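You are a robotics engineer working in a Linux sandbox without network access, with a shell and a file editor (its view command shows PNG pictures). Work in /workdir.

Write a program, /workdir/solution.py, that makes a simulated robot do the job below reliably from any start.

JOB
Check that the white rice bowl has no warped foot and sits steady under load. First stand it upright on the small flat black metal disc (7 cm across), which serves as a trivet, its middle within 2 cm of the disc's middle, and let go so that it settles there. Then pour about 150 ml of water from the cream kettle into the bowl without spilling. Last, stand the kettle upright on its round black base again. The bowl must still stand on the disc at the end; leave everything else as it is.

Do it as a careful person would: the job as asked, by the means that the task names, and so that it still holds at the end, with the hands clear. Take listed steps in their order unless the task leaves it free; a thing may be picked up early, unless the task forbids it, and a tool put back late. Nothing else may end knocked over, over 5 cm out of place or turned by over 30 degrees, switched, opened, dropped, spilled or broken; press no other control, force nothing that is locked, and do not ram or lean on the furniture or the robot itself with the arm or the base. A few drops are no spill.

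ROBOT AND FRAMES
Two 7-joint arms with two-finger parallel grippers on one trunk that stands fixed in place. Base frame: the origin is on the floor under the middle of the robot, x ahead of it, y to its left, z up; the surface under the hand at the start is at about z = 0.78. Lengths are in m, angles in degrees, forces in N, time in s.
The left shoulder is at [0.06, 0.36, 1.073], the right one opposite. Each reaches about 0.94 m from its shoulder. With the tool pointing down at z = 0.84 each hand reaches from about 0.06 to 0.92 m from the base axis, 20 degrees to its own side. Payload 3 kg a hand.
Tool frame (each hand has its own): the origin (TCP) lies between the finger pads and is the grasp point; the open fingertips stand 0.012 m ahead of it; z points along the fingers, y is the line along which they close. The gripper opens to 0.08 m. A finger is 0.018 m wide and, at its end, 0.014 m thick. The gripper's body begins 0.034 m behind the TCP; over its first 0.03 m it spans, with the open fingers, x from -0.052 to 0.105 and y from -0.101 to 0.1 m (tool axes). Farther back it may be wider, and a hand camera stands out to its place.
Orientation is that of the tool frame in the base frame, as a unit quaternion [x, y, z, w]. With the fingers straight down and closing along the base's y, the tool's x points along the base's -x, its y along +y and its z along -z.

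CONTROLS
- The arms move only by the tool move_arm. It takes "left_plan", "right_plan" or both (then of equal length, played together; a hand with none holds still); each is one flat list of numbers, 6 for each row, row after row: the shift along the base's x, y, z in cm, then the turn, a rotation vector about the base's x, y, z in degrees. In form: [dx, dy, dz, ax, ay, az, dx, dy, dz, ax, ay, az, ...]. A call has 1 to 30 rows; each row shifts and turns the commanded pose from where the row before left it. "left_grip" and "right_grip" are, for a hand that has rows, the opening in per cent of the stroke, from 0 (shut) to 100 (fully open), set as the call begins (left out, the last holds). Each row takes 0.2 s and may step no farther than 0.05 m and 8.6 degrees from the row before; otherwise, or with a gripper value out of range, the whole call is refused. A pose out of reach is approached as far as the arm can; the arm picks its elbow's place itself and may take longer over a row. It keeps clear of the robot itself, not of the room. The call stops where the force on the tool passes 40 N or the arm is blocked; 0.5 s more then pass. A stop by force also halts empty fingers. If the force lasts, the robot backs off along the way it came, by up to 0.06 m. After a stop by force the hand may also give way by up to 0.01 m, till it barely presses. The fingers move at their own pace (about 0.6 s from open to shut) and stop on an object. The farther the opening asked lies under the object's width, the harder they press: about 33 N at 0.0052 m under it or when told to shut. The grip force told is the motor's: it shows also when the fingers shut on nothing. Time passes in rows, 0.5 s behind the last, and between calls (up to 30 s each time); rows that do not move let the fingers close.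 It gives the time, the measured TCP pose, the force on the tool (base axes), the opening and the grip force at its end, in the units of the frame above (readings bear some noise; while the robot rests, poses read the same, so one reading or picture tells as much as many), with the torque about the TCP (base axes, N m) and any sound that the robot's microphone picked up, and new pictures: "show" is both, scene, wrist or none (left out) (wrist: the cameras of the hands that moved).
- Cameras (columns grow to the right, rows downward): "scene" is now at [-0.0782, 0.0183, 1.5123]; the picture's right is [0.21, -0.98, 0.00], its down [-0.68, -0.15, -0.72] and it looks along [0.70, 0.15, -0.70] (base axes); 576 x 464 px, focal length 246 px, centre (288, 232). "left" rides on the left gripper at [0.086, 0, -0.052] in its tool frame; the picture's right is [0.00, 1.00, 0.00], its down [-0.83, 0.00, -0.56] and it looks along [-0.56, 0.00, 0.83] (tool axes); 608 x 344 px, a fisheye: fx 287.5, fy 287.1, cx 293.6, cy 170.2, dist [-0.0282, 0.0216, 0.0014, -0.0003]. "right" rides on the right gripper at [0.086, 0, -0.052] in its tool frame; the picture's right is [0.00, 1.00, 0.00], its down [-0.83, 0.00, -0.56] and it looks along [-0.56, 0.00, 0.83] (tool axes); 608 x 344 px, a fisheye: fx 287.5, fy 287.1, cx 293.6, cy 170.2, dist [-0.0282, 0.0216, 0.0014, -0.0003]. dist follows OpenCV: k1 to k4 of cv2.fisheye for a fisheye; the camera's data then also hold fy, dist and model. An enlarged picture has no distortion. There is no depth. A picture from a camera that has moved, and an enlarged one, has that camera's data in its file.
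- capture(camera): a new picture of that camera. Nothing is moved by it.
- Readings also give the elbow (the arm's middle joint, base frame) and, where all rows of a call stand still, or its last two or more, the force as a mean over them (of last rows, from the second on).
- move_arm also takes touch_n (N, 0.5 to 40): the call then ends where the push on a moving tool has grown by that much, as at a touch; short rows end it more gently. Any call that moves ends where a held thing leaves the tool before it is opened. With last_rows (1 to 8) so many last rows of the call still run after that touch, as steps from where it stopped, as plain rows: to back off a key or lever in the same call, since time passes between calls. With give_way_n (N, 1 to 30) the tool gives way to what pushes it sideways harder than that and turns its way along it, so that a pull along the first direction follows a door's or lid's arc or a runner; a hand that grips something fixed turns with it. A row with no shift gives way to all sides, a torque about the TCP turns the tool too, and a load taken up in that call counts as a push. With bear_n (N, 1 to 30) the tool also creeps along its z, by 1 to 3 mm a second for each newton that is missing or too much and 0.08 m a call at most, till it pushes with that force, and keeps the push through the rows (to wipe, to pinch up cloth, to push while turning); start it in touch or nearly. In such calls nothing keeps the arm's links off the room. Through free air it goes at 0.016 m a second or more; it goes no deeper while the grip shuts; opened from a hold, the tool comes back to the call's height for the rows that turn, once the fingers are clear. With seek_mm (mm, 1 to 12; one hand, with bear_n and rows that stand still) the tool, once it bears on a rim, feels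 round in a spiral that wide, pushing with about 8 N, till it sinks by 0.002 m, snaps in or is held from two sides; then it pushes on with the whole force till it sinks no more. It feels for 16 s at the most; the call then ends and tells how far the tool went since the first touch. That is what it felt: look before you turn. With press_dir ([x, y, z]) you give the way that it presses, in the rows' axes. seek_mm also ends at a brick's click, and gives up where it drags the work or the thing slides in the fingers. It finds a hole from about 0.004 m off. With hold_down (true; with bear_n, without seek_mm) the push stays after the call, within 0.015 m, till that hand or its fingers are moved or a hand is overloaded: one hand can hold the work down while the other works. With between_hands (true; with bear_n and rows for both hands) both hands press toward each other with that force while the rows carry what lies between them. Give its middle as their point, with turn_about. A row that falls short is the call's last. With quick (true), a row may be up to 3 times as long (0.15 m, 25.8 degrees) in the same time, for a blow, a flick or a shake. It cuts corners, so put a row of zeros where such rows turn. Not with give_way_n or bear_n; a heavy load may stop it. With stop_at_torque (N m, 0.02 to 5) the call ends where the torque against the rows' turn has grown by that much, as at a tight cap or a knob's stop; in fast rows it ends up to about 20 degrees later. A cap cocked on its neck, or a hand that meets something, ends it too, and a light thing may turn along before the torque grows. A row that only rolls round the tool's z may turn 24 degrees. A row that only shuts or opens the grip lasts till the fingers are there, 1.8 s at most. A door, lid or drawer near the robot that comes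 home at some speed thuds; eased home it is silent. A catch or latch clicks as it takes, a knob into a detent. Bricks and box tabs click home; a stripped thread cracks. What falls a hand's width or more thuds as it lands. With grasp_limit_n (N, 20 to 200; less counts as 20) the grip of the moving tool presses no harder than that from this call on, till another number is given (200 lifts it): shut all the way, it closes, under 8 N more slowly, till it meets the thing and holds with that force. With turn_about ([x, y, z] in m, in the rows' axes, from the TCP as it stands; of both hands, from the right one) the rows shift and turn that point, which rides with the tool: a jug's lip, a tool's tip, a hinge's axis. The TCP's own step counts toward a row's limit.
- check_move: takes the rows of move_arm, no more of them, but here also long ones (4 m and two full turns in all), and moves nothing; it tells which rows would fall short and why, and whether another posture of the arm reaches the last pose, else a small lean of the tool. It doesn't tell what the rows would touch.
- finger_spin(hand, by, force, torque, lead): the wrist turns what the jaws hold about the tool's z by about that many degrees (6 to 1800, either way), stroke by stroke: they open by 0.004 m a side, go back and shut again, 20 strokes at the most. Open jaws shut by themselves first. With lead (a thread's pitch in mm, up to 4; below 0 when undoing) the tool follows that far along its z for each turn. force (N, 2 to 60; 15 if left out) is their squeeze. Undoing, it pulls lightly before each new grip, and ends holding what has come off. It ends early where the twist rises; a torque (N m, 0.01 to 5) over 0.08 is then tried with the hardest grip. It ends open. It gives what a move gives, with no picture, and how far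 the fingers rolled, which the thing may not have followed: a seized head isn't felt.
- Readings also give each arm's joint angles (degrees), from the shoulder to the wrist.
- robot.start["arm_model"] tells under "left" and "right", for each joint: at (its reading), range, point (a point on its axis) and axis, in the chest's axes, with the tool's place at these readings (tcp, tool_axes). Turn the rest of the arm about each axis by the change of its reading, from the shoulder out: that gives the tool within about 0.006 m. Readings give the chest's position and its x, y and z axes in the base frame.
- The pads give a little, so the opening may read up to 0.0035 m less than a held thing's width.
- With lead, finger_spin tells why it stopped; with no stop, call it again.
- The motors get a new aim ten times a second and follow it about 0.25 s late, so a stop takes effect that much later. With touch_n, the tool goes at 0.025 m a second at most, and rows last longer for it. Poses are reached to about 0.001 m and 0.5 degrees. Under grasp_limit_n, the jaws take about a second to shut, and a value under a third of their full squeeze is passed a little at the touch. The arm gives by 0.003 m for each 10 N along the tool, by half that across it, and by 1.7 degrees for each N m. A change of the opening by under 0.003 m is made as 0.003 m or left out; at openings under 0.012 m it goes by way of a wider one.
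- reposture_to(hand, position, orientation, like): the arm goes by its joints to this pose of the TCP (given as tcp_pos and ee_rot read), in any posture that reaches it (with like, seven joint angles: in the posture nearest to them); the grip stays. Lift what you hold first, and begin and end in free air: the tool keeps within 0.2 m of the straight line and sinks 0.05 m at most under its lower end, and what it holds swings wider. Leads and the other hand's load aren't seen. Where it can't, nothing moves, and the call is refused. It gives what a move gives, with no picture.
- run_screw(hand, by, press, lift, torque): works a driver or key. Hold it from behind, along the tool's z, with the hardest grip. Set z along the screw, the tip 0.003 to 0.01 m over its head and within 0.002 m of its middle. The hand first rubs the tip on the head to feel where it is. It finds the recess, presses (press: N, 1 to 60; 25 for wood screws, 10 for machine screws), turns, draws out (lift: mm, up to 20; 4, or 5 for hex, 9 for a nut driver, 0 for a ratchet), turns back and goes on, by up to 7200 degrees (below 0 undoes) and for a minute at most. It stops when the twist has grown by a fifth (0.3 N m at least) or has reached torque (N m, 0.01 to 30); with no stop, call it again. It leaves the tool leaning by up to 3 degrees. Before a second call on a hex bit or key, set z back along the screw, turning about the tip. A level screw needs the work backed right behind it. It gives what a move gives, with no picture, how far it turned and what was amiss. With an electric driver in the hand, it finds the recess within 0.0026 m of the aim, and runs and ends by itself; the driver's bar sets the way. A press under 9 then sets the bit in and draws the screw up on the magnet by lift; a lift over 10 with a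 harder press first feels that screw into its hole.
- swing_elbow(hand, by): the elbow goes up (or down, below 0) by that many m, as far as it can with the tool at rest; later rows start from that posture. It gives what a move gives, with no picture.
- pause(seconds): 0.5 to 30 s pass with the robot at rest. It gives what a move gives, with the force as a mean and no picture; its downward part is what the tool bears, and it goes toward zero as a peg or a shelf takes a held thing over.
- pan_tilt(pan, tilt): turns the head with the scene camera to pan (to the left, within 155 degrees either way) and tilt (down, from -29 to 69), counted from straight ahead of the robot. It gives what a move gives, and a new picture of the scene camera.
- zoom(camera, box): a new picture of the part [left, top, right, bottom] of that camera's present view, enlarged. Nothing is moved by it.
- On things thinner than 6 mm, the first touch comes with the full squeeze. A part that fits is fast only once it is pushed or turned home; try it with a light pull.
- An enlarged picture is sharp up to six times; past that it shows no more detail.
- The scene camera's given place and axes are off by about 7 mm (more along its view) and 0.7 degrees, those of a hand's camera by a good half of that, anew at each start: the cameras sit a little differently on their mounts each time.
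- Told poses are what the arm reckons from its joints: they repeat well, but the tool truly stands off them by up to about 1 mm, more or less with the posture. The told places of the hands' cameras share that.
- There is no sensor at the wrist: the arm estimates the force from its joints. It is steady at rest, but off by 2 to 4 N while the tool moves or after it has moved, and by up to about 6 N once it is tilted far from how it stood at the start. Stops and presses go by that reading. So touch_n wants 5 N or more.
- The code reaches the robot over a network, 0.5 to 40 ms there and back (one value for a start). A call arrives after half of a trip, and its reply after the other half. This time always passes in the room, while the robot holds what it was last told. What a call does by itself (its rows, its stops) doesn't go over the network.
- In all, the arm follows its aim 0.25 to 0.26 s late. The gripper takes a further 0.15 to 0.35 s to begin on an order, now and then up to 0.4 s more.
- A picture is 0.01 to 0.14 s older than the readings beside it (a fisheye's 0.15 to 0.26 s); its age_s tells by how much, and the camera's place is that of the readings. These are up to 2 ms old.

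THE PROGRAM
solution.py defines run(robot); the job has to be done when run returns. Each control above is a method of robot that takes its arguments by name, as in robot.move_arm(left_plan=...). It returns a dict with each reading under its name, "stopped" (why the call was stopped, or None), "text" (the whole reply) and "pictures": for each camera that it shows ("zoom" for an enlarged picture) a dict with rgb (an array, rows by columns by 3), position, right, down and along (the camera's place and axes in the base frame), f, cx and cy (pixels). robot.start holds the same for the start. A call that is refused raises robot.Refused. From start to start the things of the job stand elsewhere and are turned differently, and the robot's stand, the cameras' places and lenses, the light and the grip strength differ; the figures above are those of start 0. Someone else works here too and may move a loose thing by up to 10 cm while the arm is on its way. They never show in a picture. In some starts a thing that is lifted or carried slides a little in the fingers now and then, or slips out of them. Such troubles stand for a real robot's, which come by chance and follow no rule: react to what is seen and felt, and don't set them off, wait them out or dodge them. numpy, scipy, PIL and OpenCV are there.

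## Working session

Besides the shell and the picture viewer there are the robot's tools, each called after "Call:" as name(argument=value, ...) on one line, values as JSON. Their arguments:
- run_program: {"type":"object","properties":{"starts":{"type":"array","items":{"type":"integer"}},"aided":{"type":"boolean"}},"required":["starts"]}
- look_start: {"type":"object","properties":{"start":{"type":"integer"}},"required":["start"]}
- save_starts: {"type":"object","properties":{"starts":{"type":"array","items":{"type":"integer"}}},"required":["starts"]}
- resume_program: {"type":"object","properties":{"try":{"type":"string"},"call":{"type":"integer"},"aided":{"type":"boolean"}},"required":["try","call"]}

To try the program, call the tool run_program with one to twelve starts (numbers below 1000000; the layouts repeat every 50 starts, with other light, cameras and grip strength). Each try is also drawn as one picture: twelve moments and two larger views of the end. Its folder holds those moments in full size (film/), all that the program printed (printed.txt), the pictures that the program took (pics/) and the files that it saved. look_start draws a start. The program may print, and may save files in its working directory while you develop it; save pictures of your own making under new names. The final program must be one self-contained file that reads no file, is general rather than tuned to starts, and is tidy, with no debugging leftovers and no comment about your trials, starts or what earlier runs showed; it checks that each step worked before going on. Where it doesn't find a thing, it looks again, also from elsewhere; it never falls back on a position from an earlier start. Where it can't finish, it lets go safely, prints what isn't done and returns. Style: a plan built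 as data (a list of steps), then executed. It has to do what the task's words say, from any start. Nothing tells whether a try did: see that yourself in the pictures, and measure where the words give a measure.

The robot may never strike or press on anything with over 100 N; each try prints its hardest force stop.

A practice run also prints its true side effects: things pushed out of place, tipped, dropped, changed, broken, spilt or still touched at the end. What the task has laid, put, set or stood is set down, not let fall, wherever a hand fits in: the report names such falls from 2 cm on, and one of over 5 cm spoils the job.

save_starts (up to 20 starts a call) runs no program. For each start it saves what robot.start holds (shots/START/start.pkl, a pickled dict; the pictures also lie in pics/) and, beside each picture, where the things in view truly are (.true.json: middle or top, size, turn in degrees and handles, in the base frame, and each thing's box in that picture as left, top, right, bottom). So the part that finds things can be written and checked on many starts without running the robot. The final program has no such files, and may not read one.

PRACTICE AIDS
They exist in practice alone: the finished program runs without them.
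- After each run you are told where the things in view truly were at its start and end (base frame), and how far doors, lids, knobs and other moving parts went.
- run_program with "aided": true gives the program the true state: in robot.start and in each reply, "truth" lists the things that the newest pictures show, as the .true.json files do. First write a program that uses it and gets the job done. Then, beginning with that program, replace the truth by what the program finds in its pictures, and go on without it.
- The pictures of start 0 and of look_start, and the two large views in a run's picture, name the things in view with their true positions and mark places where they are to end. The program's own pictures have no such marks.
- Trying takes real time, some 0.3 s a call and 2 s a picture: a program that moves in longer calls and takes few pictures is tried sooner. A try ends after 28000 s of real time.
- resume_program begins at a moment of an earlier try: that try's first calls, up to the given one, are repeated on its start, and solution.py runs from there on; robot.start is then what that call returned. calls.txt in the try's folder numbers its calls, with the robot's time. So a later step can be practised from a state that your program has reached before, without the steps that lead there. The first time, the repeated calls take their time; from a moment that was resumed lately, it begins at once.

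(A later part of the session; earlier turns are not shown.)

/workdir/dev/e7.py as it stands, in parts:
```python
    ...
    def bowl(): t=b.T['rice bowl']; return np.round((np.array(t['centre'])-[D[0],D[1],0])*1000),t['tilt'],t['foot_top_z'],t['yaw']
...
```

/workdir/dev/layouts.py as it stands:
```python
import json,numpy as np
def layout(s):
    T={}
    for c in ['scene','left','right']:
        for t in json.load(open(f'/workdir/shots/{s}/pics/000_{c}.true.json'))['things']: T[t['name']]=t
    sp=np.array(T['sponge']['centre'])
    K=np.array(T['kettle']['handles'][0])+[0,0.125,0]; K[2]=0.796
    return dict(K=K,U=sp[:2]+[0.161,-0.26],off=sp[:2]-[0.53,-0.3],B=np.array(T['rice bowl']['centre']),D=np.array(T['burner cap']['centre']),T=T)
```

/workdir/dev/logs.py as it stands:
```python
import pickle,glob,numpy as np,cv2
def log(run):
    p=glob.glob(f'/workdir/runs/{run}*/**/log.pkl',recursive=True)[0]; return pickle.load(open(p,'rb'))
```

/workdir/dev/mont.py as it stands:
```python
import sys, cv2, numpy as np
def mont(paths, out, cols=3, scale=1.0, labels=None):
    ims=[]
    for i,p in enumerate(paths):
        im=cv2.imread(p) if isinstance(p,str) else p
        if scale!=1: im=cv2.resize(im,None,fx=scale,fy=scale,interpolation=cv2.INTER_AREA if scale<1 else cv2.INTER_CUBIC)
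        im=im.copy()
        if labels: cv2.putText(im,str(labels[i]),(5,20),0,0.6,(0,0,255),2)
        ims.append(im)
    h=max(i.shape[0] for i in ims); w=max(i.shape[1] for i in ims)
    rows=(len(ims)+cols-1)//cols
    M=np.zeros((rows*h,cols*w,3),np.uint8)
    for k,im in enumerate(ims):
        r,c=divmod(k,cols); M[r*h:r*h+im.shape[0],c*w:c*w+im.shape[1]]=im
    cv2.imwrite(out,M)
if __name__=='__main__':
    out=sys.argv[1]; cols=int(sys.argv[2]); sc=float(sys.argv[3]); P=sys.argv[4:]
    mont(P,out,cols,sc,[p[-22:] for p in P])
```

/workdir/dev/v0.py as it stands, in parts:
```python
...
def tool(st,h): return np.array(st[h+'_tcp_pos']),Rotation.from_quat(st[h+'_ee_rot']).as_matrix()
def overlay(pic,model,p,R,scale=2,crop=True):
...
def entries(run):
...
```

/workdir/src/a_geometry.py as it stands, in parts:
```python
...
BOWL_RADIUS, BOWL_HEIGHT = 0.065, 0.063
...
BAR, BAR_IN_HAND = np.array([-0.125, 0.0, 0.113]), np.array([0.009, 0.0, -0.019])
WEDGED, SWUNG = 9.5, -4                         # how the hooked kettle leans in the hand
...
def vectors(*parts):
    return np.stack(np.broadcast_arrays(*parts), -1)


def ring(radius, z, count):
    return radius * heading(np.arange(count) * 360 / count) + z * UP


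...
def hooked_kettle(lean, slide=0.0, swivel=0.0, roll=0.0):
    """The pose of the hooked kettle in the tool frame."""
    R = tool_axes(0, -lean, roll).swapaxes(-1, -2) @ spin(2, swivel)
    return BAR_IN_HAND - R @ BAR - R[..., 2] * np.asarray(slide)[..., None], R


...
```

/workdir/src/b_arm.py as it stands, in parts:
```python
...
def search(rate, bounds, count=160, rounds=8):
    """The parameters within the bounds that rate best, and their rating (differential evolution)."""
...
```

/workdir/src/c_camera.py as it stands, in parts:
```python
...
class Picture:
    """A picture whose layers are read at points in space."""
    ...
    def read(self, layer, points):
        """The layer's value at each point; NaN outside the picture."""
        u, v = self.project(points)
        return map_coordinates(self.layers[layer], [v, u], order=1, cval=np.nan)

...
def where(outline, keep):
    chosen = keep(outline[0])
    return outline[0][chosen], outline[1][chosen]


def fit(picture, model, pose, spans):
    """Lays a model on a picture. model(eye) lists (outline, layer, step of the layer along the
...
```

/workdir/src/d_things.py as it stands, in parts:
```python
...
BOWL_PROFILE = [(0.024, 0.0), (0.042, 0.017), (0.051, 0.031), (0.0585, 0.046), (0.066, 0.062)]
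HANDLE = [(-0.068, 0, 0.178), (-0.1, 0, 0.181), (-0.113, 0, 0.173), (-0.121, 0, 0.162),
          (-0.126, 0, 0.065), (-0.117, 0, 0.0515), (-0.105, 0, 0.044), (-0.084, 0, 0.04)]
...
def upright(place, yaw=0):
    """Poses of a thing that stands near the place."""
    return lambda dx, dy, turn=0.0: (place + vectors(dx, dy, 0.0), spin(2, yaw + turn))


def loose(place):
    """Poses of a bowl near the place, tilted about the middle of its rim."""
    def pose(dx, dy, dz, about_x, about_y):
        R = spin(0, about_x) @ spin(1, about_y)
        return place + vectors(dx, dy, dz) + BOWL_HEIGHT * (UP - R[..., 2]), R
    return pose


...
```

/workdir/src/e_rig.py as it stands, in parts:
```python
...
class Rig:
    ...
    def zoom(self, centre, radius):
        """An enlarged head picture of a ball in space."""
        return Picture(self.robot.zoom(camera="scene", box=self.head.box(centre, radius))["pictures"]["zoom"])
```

View /tmp/m.png

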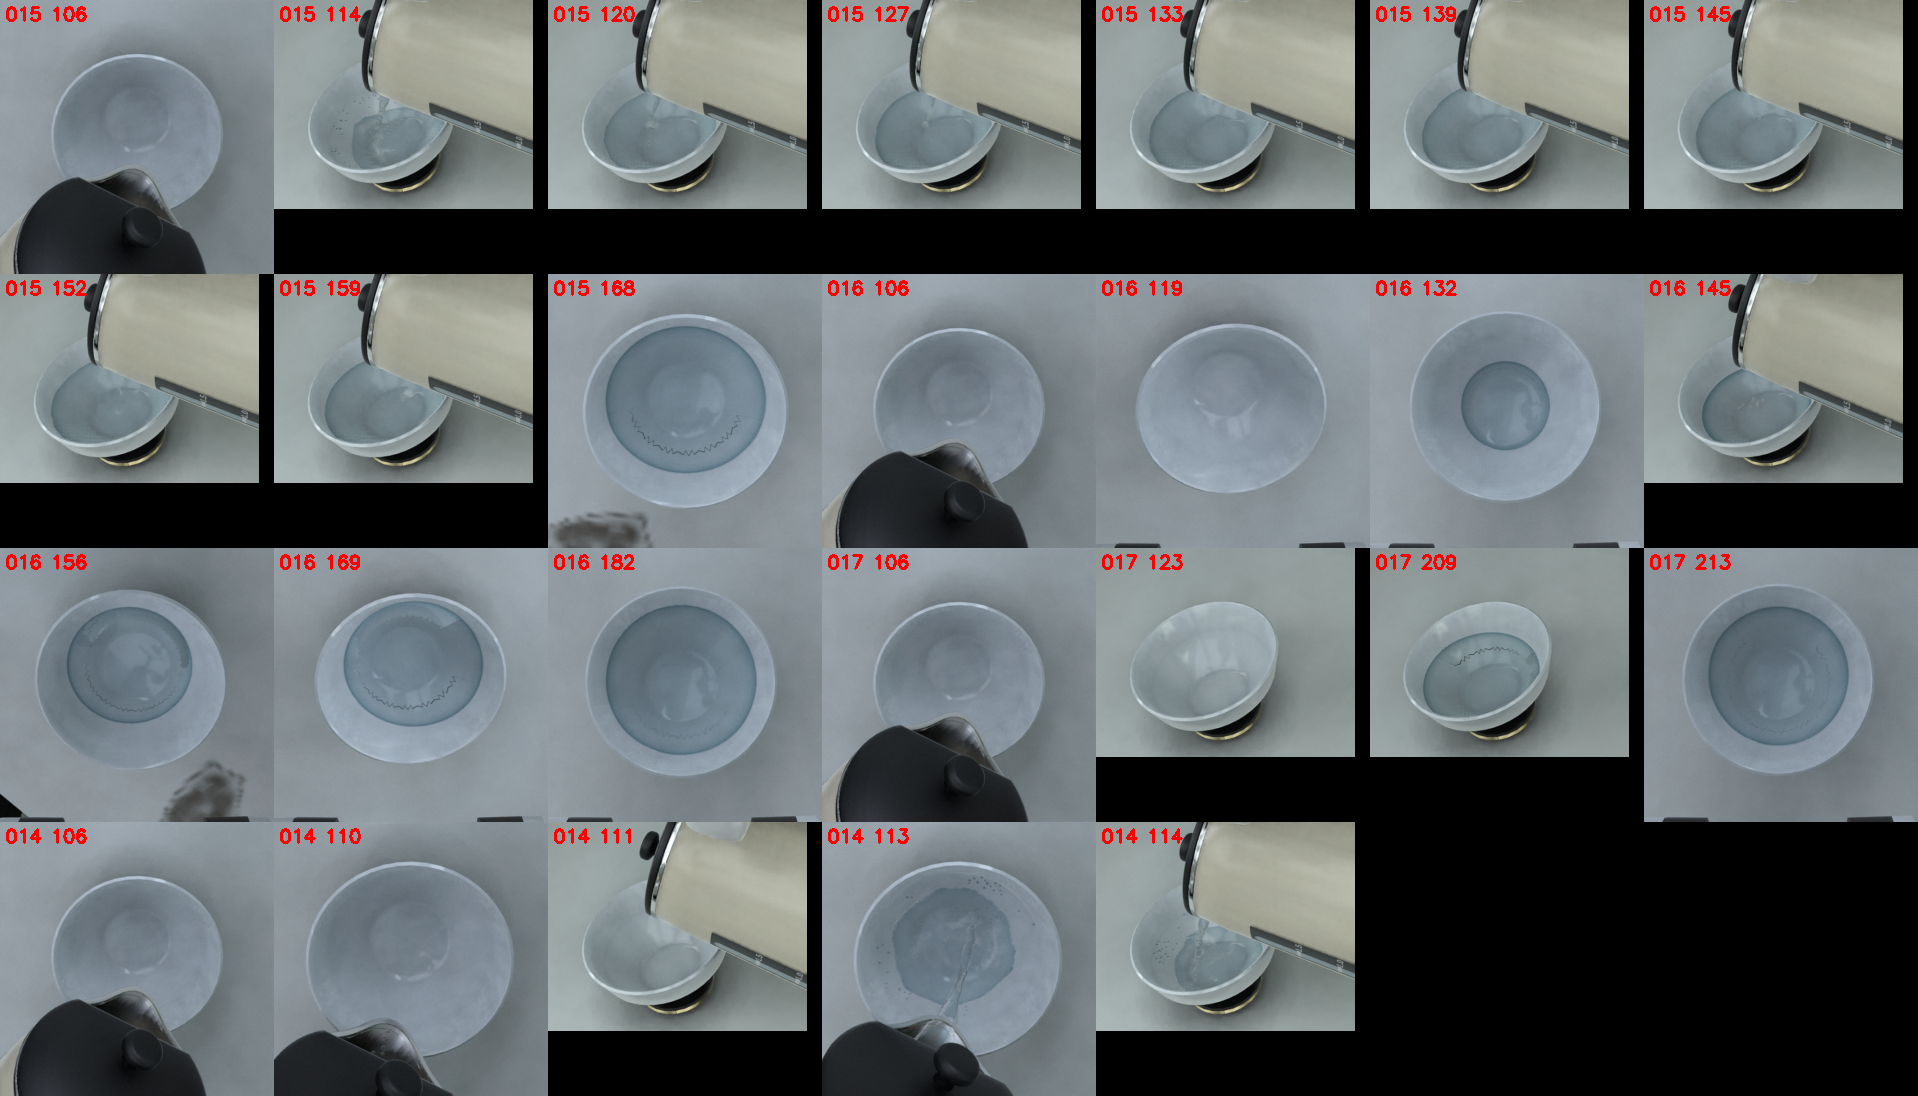

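```bash
cd /workdir; export OMP_NUM_THREADS=1; cat > dev/w0.py <<'E'
exec(open('/workdir/dev/v0.py').read())
import json
def load(f):
    d=json.load(open(f[:-4]+'.json')); d['rgb']=cv2.imread(f)[:,:,::-1]; return Picture(d)
def heads(run): 
    return [(f.split('/')[-1][:3],load(f)) for f in sorted(glob.glob(f'/workdir/runs/{run}*/pics/*zoom.png')) if json.load(open(f[:-4]+'.json'))['position'][2]>1.45]
E
cat > /tmp/a.py <<'E'
exec(open('/workdir/dev/w0.py').read())
dry=heads('017')[0][1]; H=heads('015')[::4]+heads('016')[1::2]+heads('017')[1:]
pairs=[(dry,p) for n,p in H]+[(entries('018_start54')[25]['P'],entries('020')[16]['P'])]
ims=[]
for dry,wet in pairs:
    c=np.array([0.483,0.117,0.85]) if wet is not pairs[-1][1] else np.array([0.378,-0.148,0.85])
    g=c+vectors(*(np.mgrid[-90:90,-90:90]*-0.001),0)
    r=wet.read('red',g)-dry.read('red',g); w=wet.read('warm',g)-dry.read('warm',g)
    ims.append(cv2.cvtColor(np.uint8(np.clip(np.nan_to_num(np.vstack([128+r*350,128+w*700])),0,255)),cv2.COLOR_GRAY2BGR))
mont(ims,'/tmp/m.png',7,1.4)
E
python /tmp/a.py
```

```text
(no output)
```

View /tmp/m.png

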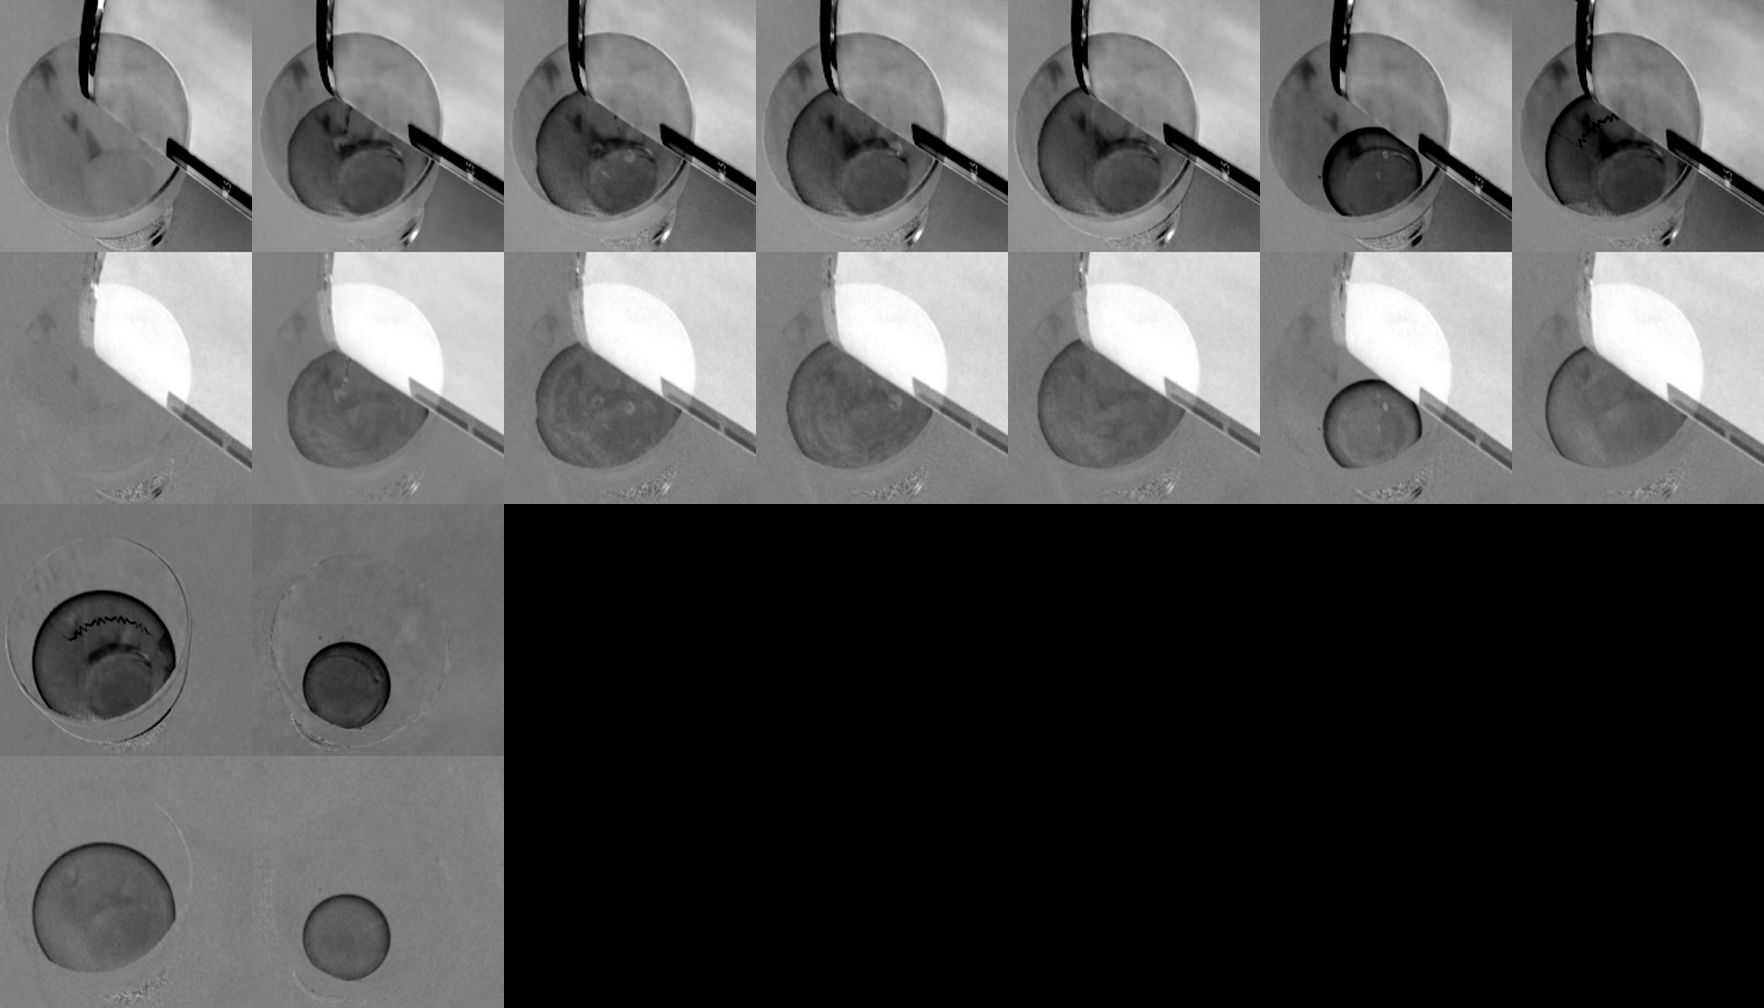

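```bash
cd /workdir; export OMP_NUM_THREADS=1; cat >> src/d_things.py <<'E'


def water_in(picture, bowl):
    """The ml in a bowl at that pose, by the width of the bluer pool; None if too much is hidden."""
    rim = bowl[0] + BOWL_HEIGHT * bowl[1][:, 2]
    colour = np.nanpercentile(picture.read("warm", rim + ring(0.057, 0, 90)), 25)
    glaze = np.nanpercentile(picture.read("red", rim + ring(0.057, 0, 90)), 60)
    covered = (picture.layers["warm"] > colour + 0.1) | (picture.layers["red"] < glaze - 0.7)
    picture.layers["pool"] = np.where(cv2.dilate(np.uint8(covered), np.ones((7, 7))), np.nan,
                                      cv2.GaussianBlur(picture.layers["warm"], (0, 0), 1.2))

    def votes(radius, dx, dy, width):
        centre = rim - np.interp(radius, *POOL[:2])[:, None] * bowl[1][:, 2] + vectors(dx, dy, 0.0)
        outer, inner = (centre[:, None] + ring(1, 0, 90) * (radius + d)[:, None, None] for d in (width, -width))
        rays = picture.eye - outer
        through = outer + rays * ((rim - outer) @ bowl[1][:, 2] / (rays @ bowl[1][:, 2]))[..., None]
        step = np.tanh((picture.read("pool", outer) - picture.read("pool", inner)) / 0.04)
        return np.where(np.linalg.norm(through - rim, axis=-1) < 0.06, step, np.nan)

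    def match(*circle):
        both = np.concatenate([votes(*circle, width) for width in (0.001, 0.0025)], 1)
        return np.nansum(both, 1) / np.maximum(np.isfinite(both).sum(1), 90)

    best, quality = search(match, [POOL[0, [0, -1]], (-0.004, 0.004), (-0.004, 0.004)], 150, 10)
    seen = np.isfinite(votes(np.array([0.052]), 0.0, 0.0, 0.001)).mean()
    DEBUG.append((best.round(4), round(quality, 2), round(seen, 2)))
    if seen > 0.25:
        return np.interp(best[0], POOL[0], POOL[2]) if quality > 0.25 else 0.0
E
python - <<'E'
f='/workdir/src/d_things.py'; s=open(f).read()
s=s.replace('''HANDLE = [''','''POOL = np.array([(0.024, 0.052, 5), (0.0348, 0.043, 26), (0.0466, 0.031, 90), (0.0514, 0.0255, 132),
                 (0.0546, 0.0196, 185), (0.0585, 0.01, 280)]).T     # radius, depth under the rim, ml
HANDLE = [''',1)
open(f,'w').write(s)
E
cat > /tmp/a.py <<'E'
exec(open('/workdir/dev/w0.py').read())
DEBUG=[]
def bowlfit(pic,g):
    p,R,q=fit(pic,bowl_model,upright(g),[0.04]*2)
    p2,R2,q2=fit(pic,bowl_model,loose(p),[0.012,0.012,0.02,9,9]); return p2,R2,q2
g=np.array([0.483,0.117,0.796])
for n,pic in heads('017'):
    b=bowlfit(pic,g); print(n,b[0],b[1][:,2],b[2])
dry=heads('017')[0][1]; B=bowlfit(dry,g)
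for run in ('017','016','015','014'):
  for n,pic in heads(run):
    t0=time.time(); v=water_in(pic,B[:2]); b=bowlfit(pic,g); v2=water_in(pic,b[:2]); print(run,n,v and round(v),DEBUG[-2],'| own',v2 and round(v2),b[0],b[1][:2,2],round(b[2],2),'%.1f'%(time.time()-t0))
g=np.array([0.378,-0.148,0.796])
for e in [entries('018_start54')[i] for i in (11,25,27,35)]+[entries('020')[i] for i in(14,16)]:
    b=bowlfit(e['P'],g); print(b[0],b[1][:2,2],round(b[2],2),water_in(e['P'],b[:2]),DEBUG[-1])
E
python /tmp/a.py
```

```text
123 [0.4682 0.1286 0.8056] [-0.0063  0.0856  0.9963] 0.4925003596714565
209 [0.4755 0.1312 0.7981] [-0.0201  0.0756  0.9969] 0.5277908870152065
017 123 0.0 (array([ 0.0274, -0.004 , -0.001 ]), np.float64(0.09), np.float64(0.58)) | own 0.0 [0.4682 0.1286 0.8056] [-0.0063  0.0856] 0.49 0.4
017 209 139 (array([ 0.0518, -0.0021,  0.003 ]), np.float64(0.98), np.float64(0.58)) | own 147 [0.4755 0.1312 0.7981] [-0.0201  0.0756] 0.53 0.4
016 111 0.0 (array([ 0.0258, -0.0009, -0.002 ]), np.float64(0.14), np.float64(0.33)) | own 0.0 [0.4829 0.1332 0.7902] [-0.0349  0.0786] 0.32 0.4
016 128 32 (array([ 0.0358, -0.0022,  0.0019]), np.float64(0.93), np.float64(0.3)) | own 39 [0.4869 0.1373 0.7829] [-0.0242  0.0419] 0.32 0.4
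016 145 95 (array([ 0.0472, -0.0006,  0.004 ]), np.float64(0.61), np.float64(0.28)) | own 104 [0.4861 0.1368 0.7837] [-0.0185  0.0417] 0.3 0.4
016 162 126 (array([0.0507, 0.0001, 0.0038]), np.float64(0.52), np.float64(0.28)) | own 128 [0.4772 0.1333 0.7944] [-0.0105  0.0546] 0.33 0.4
016 178 171 (array([0.0538, 0.0015, 0.004 ]), np.float64(0.5), np.float64(0.27)) | own 171 [0.4891 0.1374 0.7813] [-0.0331  0.0553] 0.3 0.4
015 111 0.0 (array([ 0.0268, -0.0027, -0.0023]), np.float64(0.13), np.float64(0.3)) | own 0.0 [0.4901 0.1369 0.7806] [-0.0395  0.0662] 0.33 0.4
015 114 33 (array([ 0.0361, -0.0014,  0.0026]), np.float64(0.49), np.float64(0.29)) | own 40 [0.4889 0.1365 0.7816] [-0.0315  0.0771] 0.33 0.4
015 117 118 (array([0.0498, 0.0035, 0.004 ]), np.float64(0.38), np.float64(0.29)) | own 119 [0.4777 0.1321 0.7952] [-0.0188  0.0718] 0.33 0.4
015 120 112 (array([ 0.0491, -0.0009,  0.0037]), np.float64(0.53), np.float64(0.29)) | own 115 [0.4744 0.1313 0.7984] [-0.0081  0.0664] 0.34 0.4
015 123 119 (array([ 0.0499, -0.0023,  0.0035]), np.float64(0.49), np.float64(0.29)) | own 113 [0.4726 0.1305 0.8005] [-0.0118  0.0772] 0.33 0.4
015 127 128 (array([0.0509, 0.0005, 0.004 ]), np.float64(0.51), np.float64(0.29)) | own 150 [0.4886 0.1381 0.7811] [-0.0302  0.0387] 0.33 0.4
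015 130 127 (array([0.0509, 0.0003, 0.004 ]), np.float64(0.52), np.float64(0.29)) | own 127 [0.4721 0.131  0.8002] [-0.0051  0.0703] 0.33 0.4
015 133 128 (array([0.0509, 0.0004, 0.004 ]), np.float64(0.51), np.float64(0.29)) | own 127 [0.4737 0.1308 0.7998] [-0.0167  0.0746] 0.34 0.5
015 136 140 (array([0.0519, 0.0004, 0.0031]), np.float64(0.5), np.float64(0.29)) | own 135 [0.4893 0.1367 0.7817] [-0.0392  0.0742] 0.33 0.5
015 139 138 (array([ 0.0518, -0.0002,  0.004 ]), np.float64(0.51), np.float64(0.29)) | own 138 [0.4734 0.1311 0.7995] [-0.0087  0.0701] 0.34 0.4
015 142 139 (array([0.0518, 0.0009, 0.0038]), np.float64(0.52), np.float64(0.29)) | own 146 [0.4843 0.1347 0.7874] [-0.0335  0.0709] 0.32 0.4
015 145 138 (array([0.0517, 0.001 , 0.0039]), np.float64(0.51), np.float64(0.29)) | own 148 [0.4886 0.1374 0.7812] [-0.0294  0.0676] 0.34 0.4
015 149 136 (array([0.0517, 0.0018, 0.004 ]), np.float64(0.51), np.float64(0.29)) | own 139 [0.4724 0.1307 0.8008] [-0.0097  0.0712] 0.33 0.4
015 152 147 (array([ 0.0523, -0.0013,  0.004 ]), np.float64(0.49), np.float64(0.29)) | own 141 [0.4754 0.1324 0.797 ] [-0.0074  0.0587] 0.34 0.4
015 155 145 (array([0.0522, 0.0014, 0.004 ]), np.float64(0.51), np.float64(0.29)) | own 147 [0.474  0.1313 0.7988] [-0.0087  0.07  ] 0.34 0.4
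015 159 147 (array([0.0523, 0.0014, 0.004 ]), np.float64(0.52), np.float64(0.29)) | own 151 [0.4754 0.1316 0.7976] [-0.0124  0.0679] 0.32 0.4
015 162 148 (array([0.0523, 0.0014, 0.0039]), np.float64(0.5), np.float64(0.28)) | own 148 [0.4774 0.1335 0.7943] [-0.0116  0.054 ] 0.34 0.4
015 166 180 (array([ 0.0543, -0.0023,  0.0011]), np.float64(0.99), np.float64(0.58)) | own 196 [0.4817 0.1335 0.791 ] [-0.032   0.0623] 0.49 0.4
014 111 0.0 (array([ 0.0268, -0.0027, -0.0023]), np.float64(0.13), np.float64(0.3)) | own 0.0 [0.4901 0.1369 0.7806] [-0.0395  0.0662] 0.33 0.5
014 114 51 (array([ 0.0394, -0.0026, -0.003 ]), np.float64(0.47), np.float64(0.28)) | own 51 [0.4731 0.13   0.8004] [-0.0151  0.0927] 0.33 0.5
[ 0.3725 -0.1306  0.7806] [ 0.0013 -0.0916] 0.63 0.0 (array([0.0246, 0.0006, 0.004 ]), np.float64(0.04), np.float64(0.62))
[ 0.3737 -0.1311  0.7792] [-0.003  -0.0872] 0.62 0.0 (array([ 0.024 ,  0.0016, -0.0003]), np.float64(0.07), np.float64(0.62))
[ 0.3759 -0.1328  0.7762] [-0.0103 -0.0868] 0.62 0.0 (array([ 0.0265, -0.0028,  0.0029]), np.float64(0.15), np.float64(0.62))
[ 0.3732 -0.1322  0.7793] [-0.0038 -0.0981] 0.63 0.0 (array([ 0.0273, -0.004 ,  0.0031]), np.float64(0.1), np.float64(0.62))
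[ 0.3664 -0.1247  0.8071] [-0.1564 -0.0506] 0.23 0.0 (array([ 0.0339, -0.004 , -0.0016]), np.float64(0.19), np.float64(0.64))
[ 0.3734 -0.1315  0.7791] [ 0.0034 -0.0837] 0.63 24.23104659788423 (array([ 0.0339, -0.0022, -0.0023]), np.float64(0.98), np.float64(0.62))
```

```bash
cd /workdir; export OMP_NUM_THREADS=1; cat > /tmp/a.py <<'E'
exec(open('/workdir/dev/v0.py').read())
ims=[]
def held(tool):
    def pose(lean,slide,swivel,roll,dy,dz):
        p,R=hooked_kettle(WEDGED+lean,slide,swivel,roll); return tool[0]+(p+vectors(0.0,dy,dz))@tool[1].T,tool[1]@R
    return pose
for i,e in enumerate(entries('020')):
    if e['tag']!='inhand' or i in(7,8,10,11,12): continue
    t0=time.time(); p,R,q=fit(e['P'],kettle_model,held(e['tool']),[18,0.03,12,8,0.004,0.006]); k=e['T']['kettle']; tp,tR=e['tool']
    bar=(p+R@BAR-tp)@tR; A=tR.T@R
    print(i,'q %.2f'%q,'foot',p,'tilt %.1f'%np.degrees(np.arccos(R[2,2])),k['tilt'],k['foot_top_z'],'bar',(bar*1000).round(1),((np.array(k['handles'][0])-tp)@tR*1000).round(),'lean %.1f roll %.1f swivel %.1f'%(np.degrees(A[2,2]),np.degrees(A[1,2]),np.degrees(A[1,0])),'%.1fs'%(time.time()-t0))
    ims.append(overlay(e['P'],kettle_model,p,R,1,False))
print(e['T']['kettle base'],entries('020')[0]['K'],entries('020')[4]['K'],e['K'])
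mont(ims[:9],'/tmp/m.png',3)
E
python /tmp/a.py
```

```text
0 q 0.59 foot [ 0.7893 -0.3387  0.8035] tilt 0.6 0 [0.796, 0.992] bar [ 15.9   0.  -20.9] [  7.  -0. -22.] lean 0.2 roll -0.2 swivel -0.8 0.5s
1 q 0.58 foot [ 0.7897 -0.3388  0.8042] tilt 0.7 0 [0.796, 0.992] bar [ 17.6   0.3 -18.3] [  8.   1. -20.] lean 4.8 roll -0.4 swivel -0.3 0.5s
2 q 0.54 foot [ 0.7934 -0.3409  0.8081] tilt 2.4 0 [0.796, 0.992] bar [ 16.7   0.7 -19.9] [  9.   0. -19.] lean 4.1 roll -1.1 swivel -1.9 0.5s
3 q 0.53 foot [ 0.7916 -0.3392  0.8033] tilt 0.4 0 [0.795, 0.993] bar [ 17.5   0.2 -17.6] [ 10.   0. -19.] lean 9.2 roll -0.1 swivel -1.6 0.5s
4 q 0.54 foot [ 0.7925 -0.3371  0.8231] tilt 0.5 0 [0.816, 1.013] bar [ 16.7  -0.1 -17.6] [ 10.   1. -19.] lean 9.2 roll 0.3 swivel -1.6 0.5s
5 q 0.47 foot [ 0.4677 -0.0834  1.0473] tilt 38.2 38 [0.992, 1.284] bar [ 16.6  -0.  -18. ] [ 10.   0. -19.] lean 8.9 roll 0.1 swivel -1.5 0.5s
6 q 0.51 foot [0.2212 0.0407 0.9297] tilt 63.1 63 [0.854, 1.141] bar [ 18.2  -0.1 -18.4] [ 10.   0. -19.] lean 9.1 roll -0.5 swivel -1.0 0.5s
9 q 0.51 foot [0.2361 0.0201 0.9266] tilt 67.7 68 [0.851, 1.127] bar [ 13.5  -0.5 -20.1] [  7.  -0. -19.] lean -4.0 roll -0.8 swivel -0.1 0.5s
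13 q 0.50 foot [0.2393 0.0143 0.9338] tilt 75.5 76 [0.856, 1.115] bar [ 13.1  -0.7 -21.2] [  7.   0. -19.] lean -5.4 roll -0.7 swivel 0.4 0.5s
15 q 0.47 foot [ 0.4661 -0.0785  1.0473] tilt 40.0 40 [0.99, 1.284] bar [ 16.5  -0.2 -18.1] [ 10.   0. -18.] lean 8.8 roll -0.0 swivel -1.9 0.5s
17 q 0.54 foot [ 0.7887 -0.3376  0.8263] tilt 1.5 1 [0.818, 1.018] bar [ 16.9  -0.  -17.7] [ 10.   0. -18.] lean 9.3 roll -0.3 swivel -1.3 0.6s
{'name': 'kettle base', 'centre': [0.79, -0.338, 0.791], 'size': [0.179, 0.179, 0.023], 'yaw': -90.0, 'tilt': 0, 'foot_top_z': [0.78, 0.803]} [ 0.7895 -0.339   0.796 ] [ 0.7918 -0.3392  0.796 ] [ 0.7918 -0.3382  0.796 ]
```

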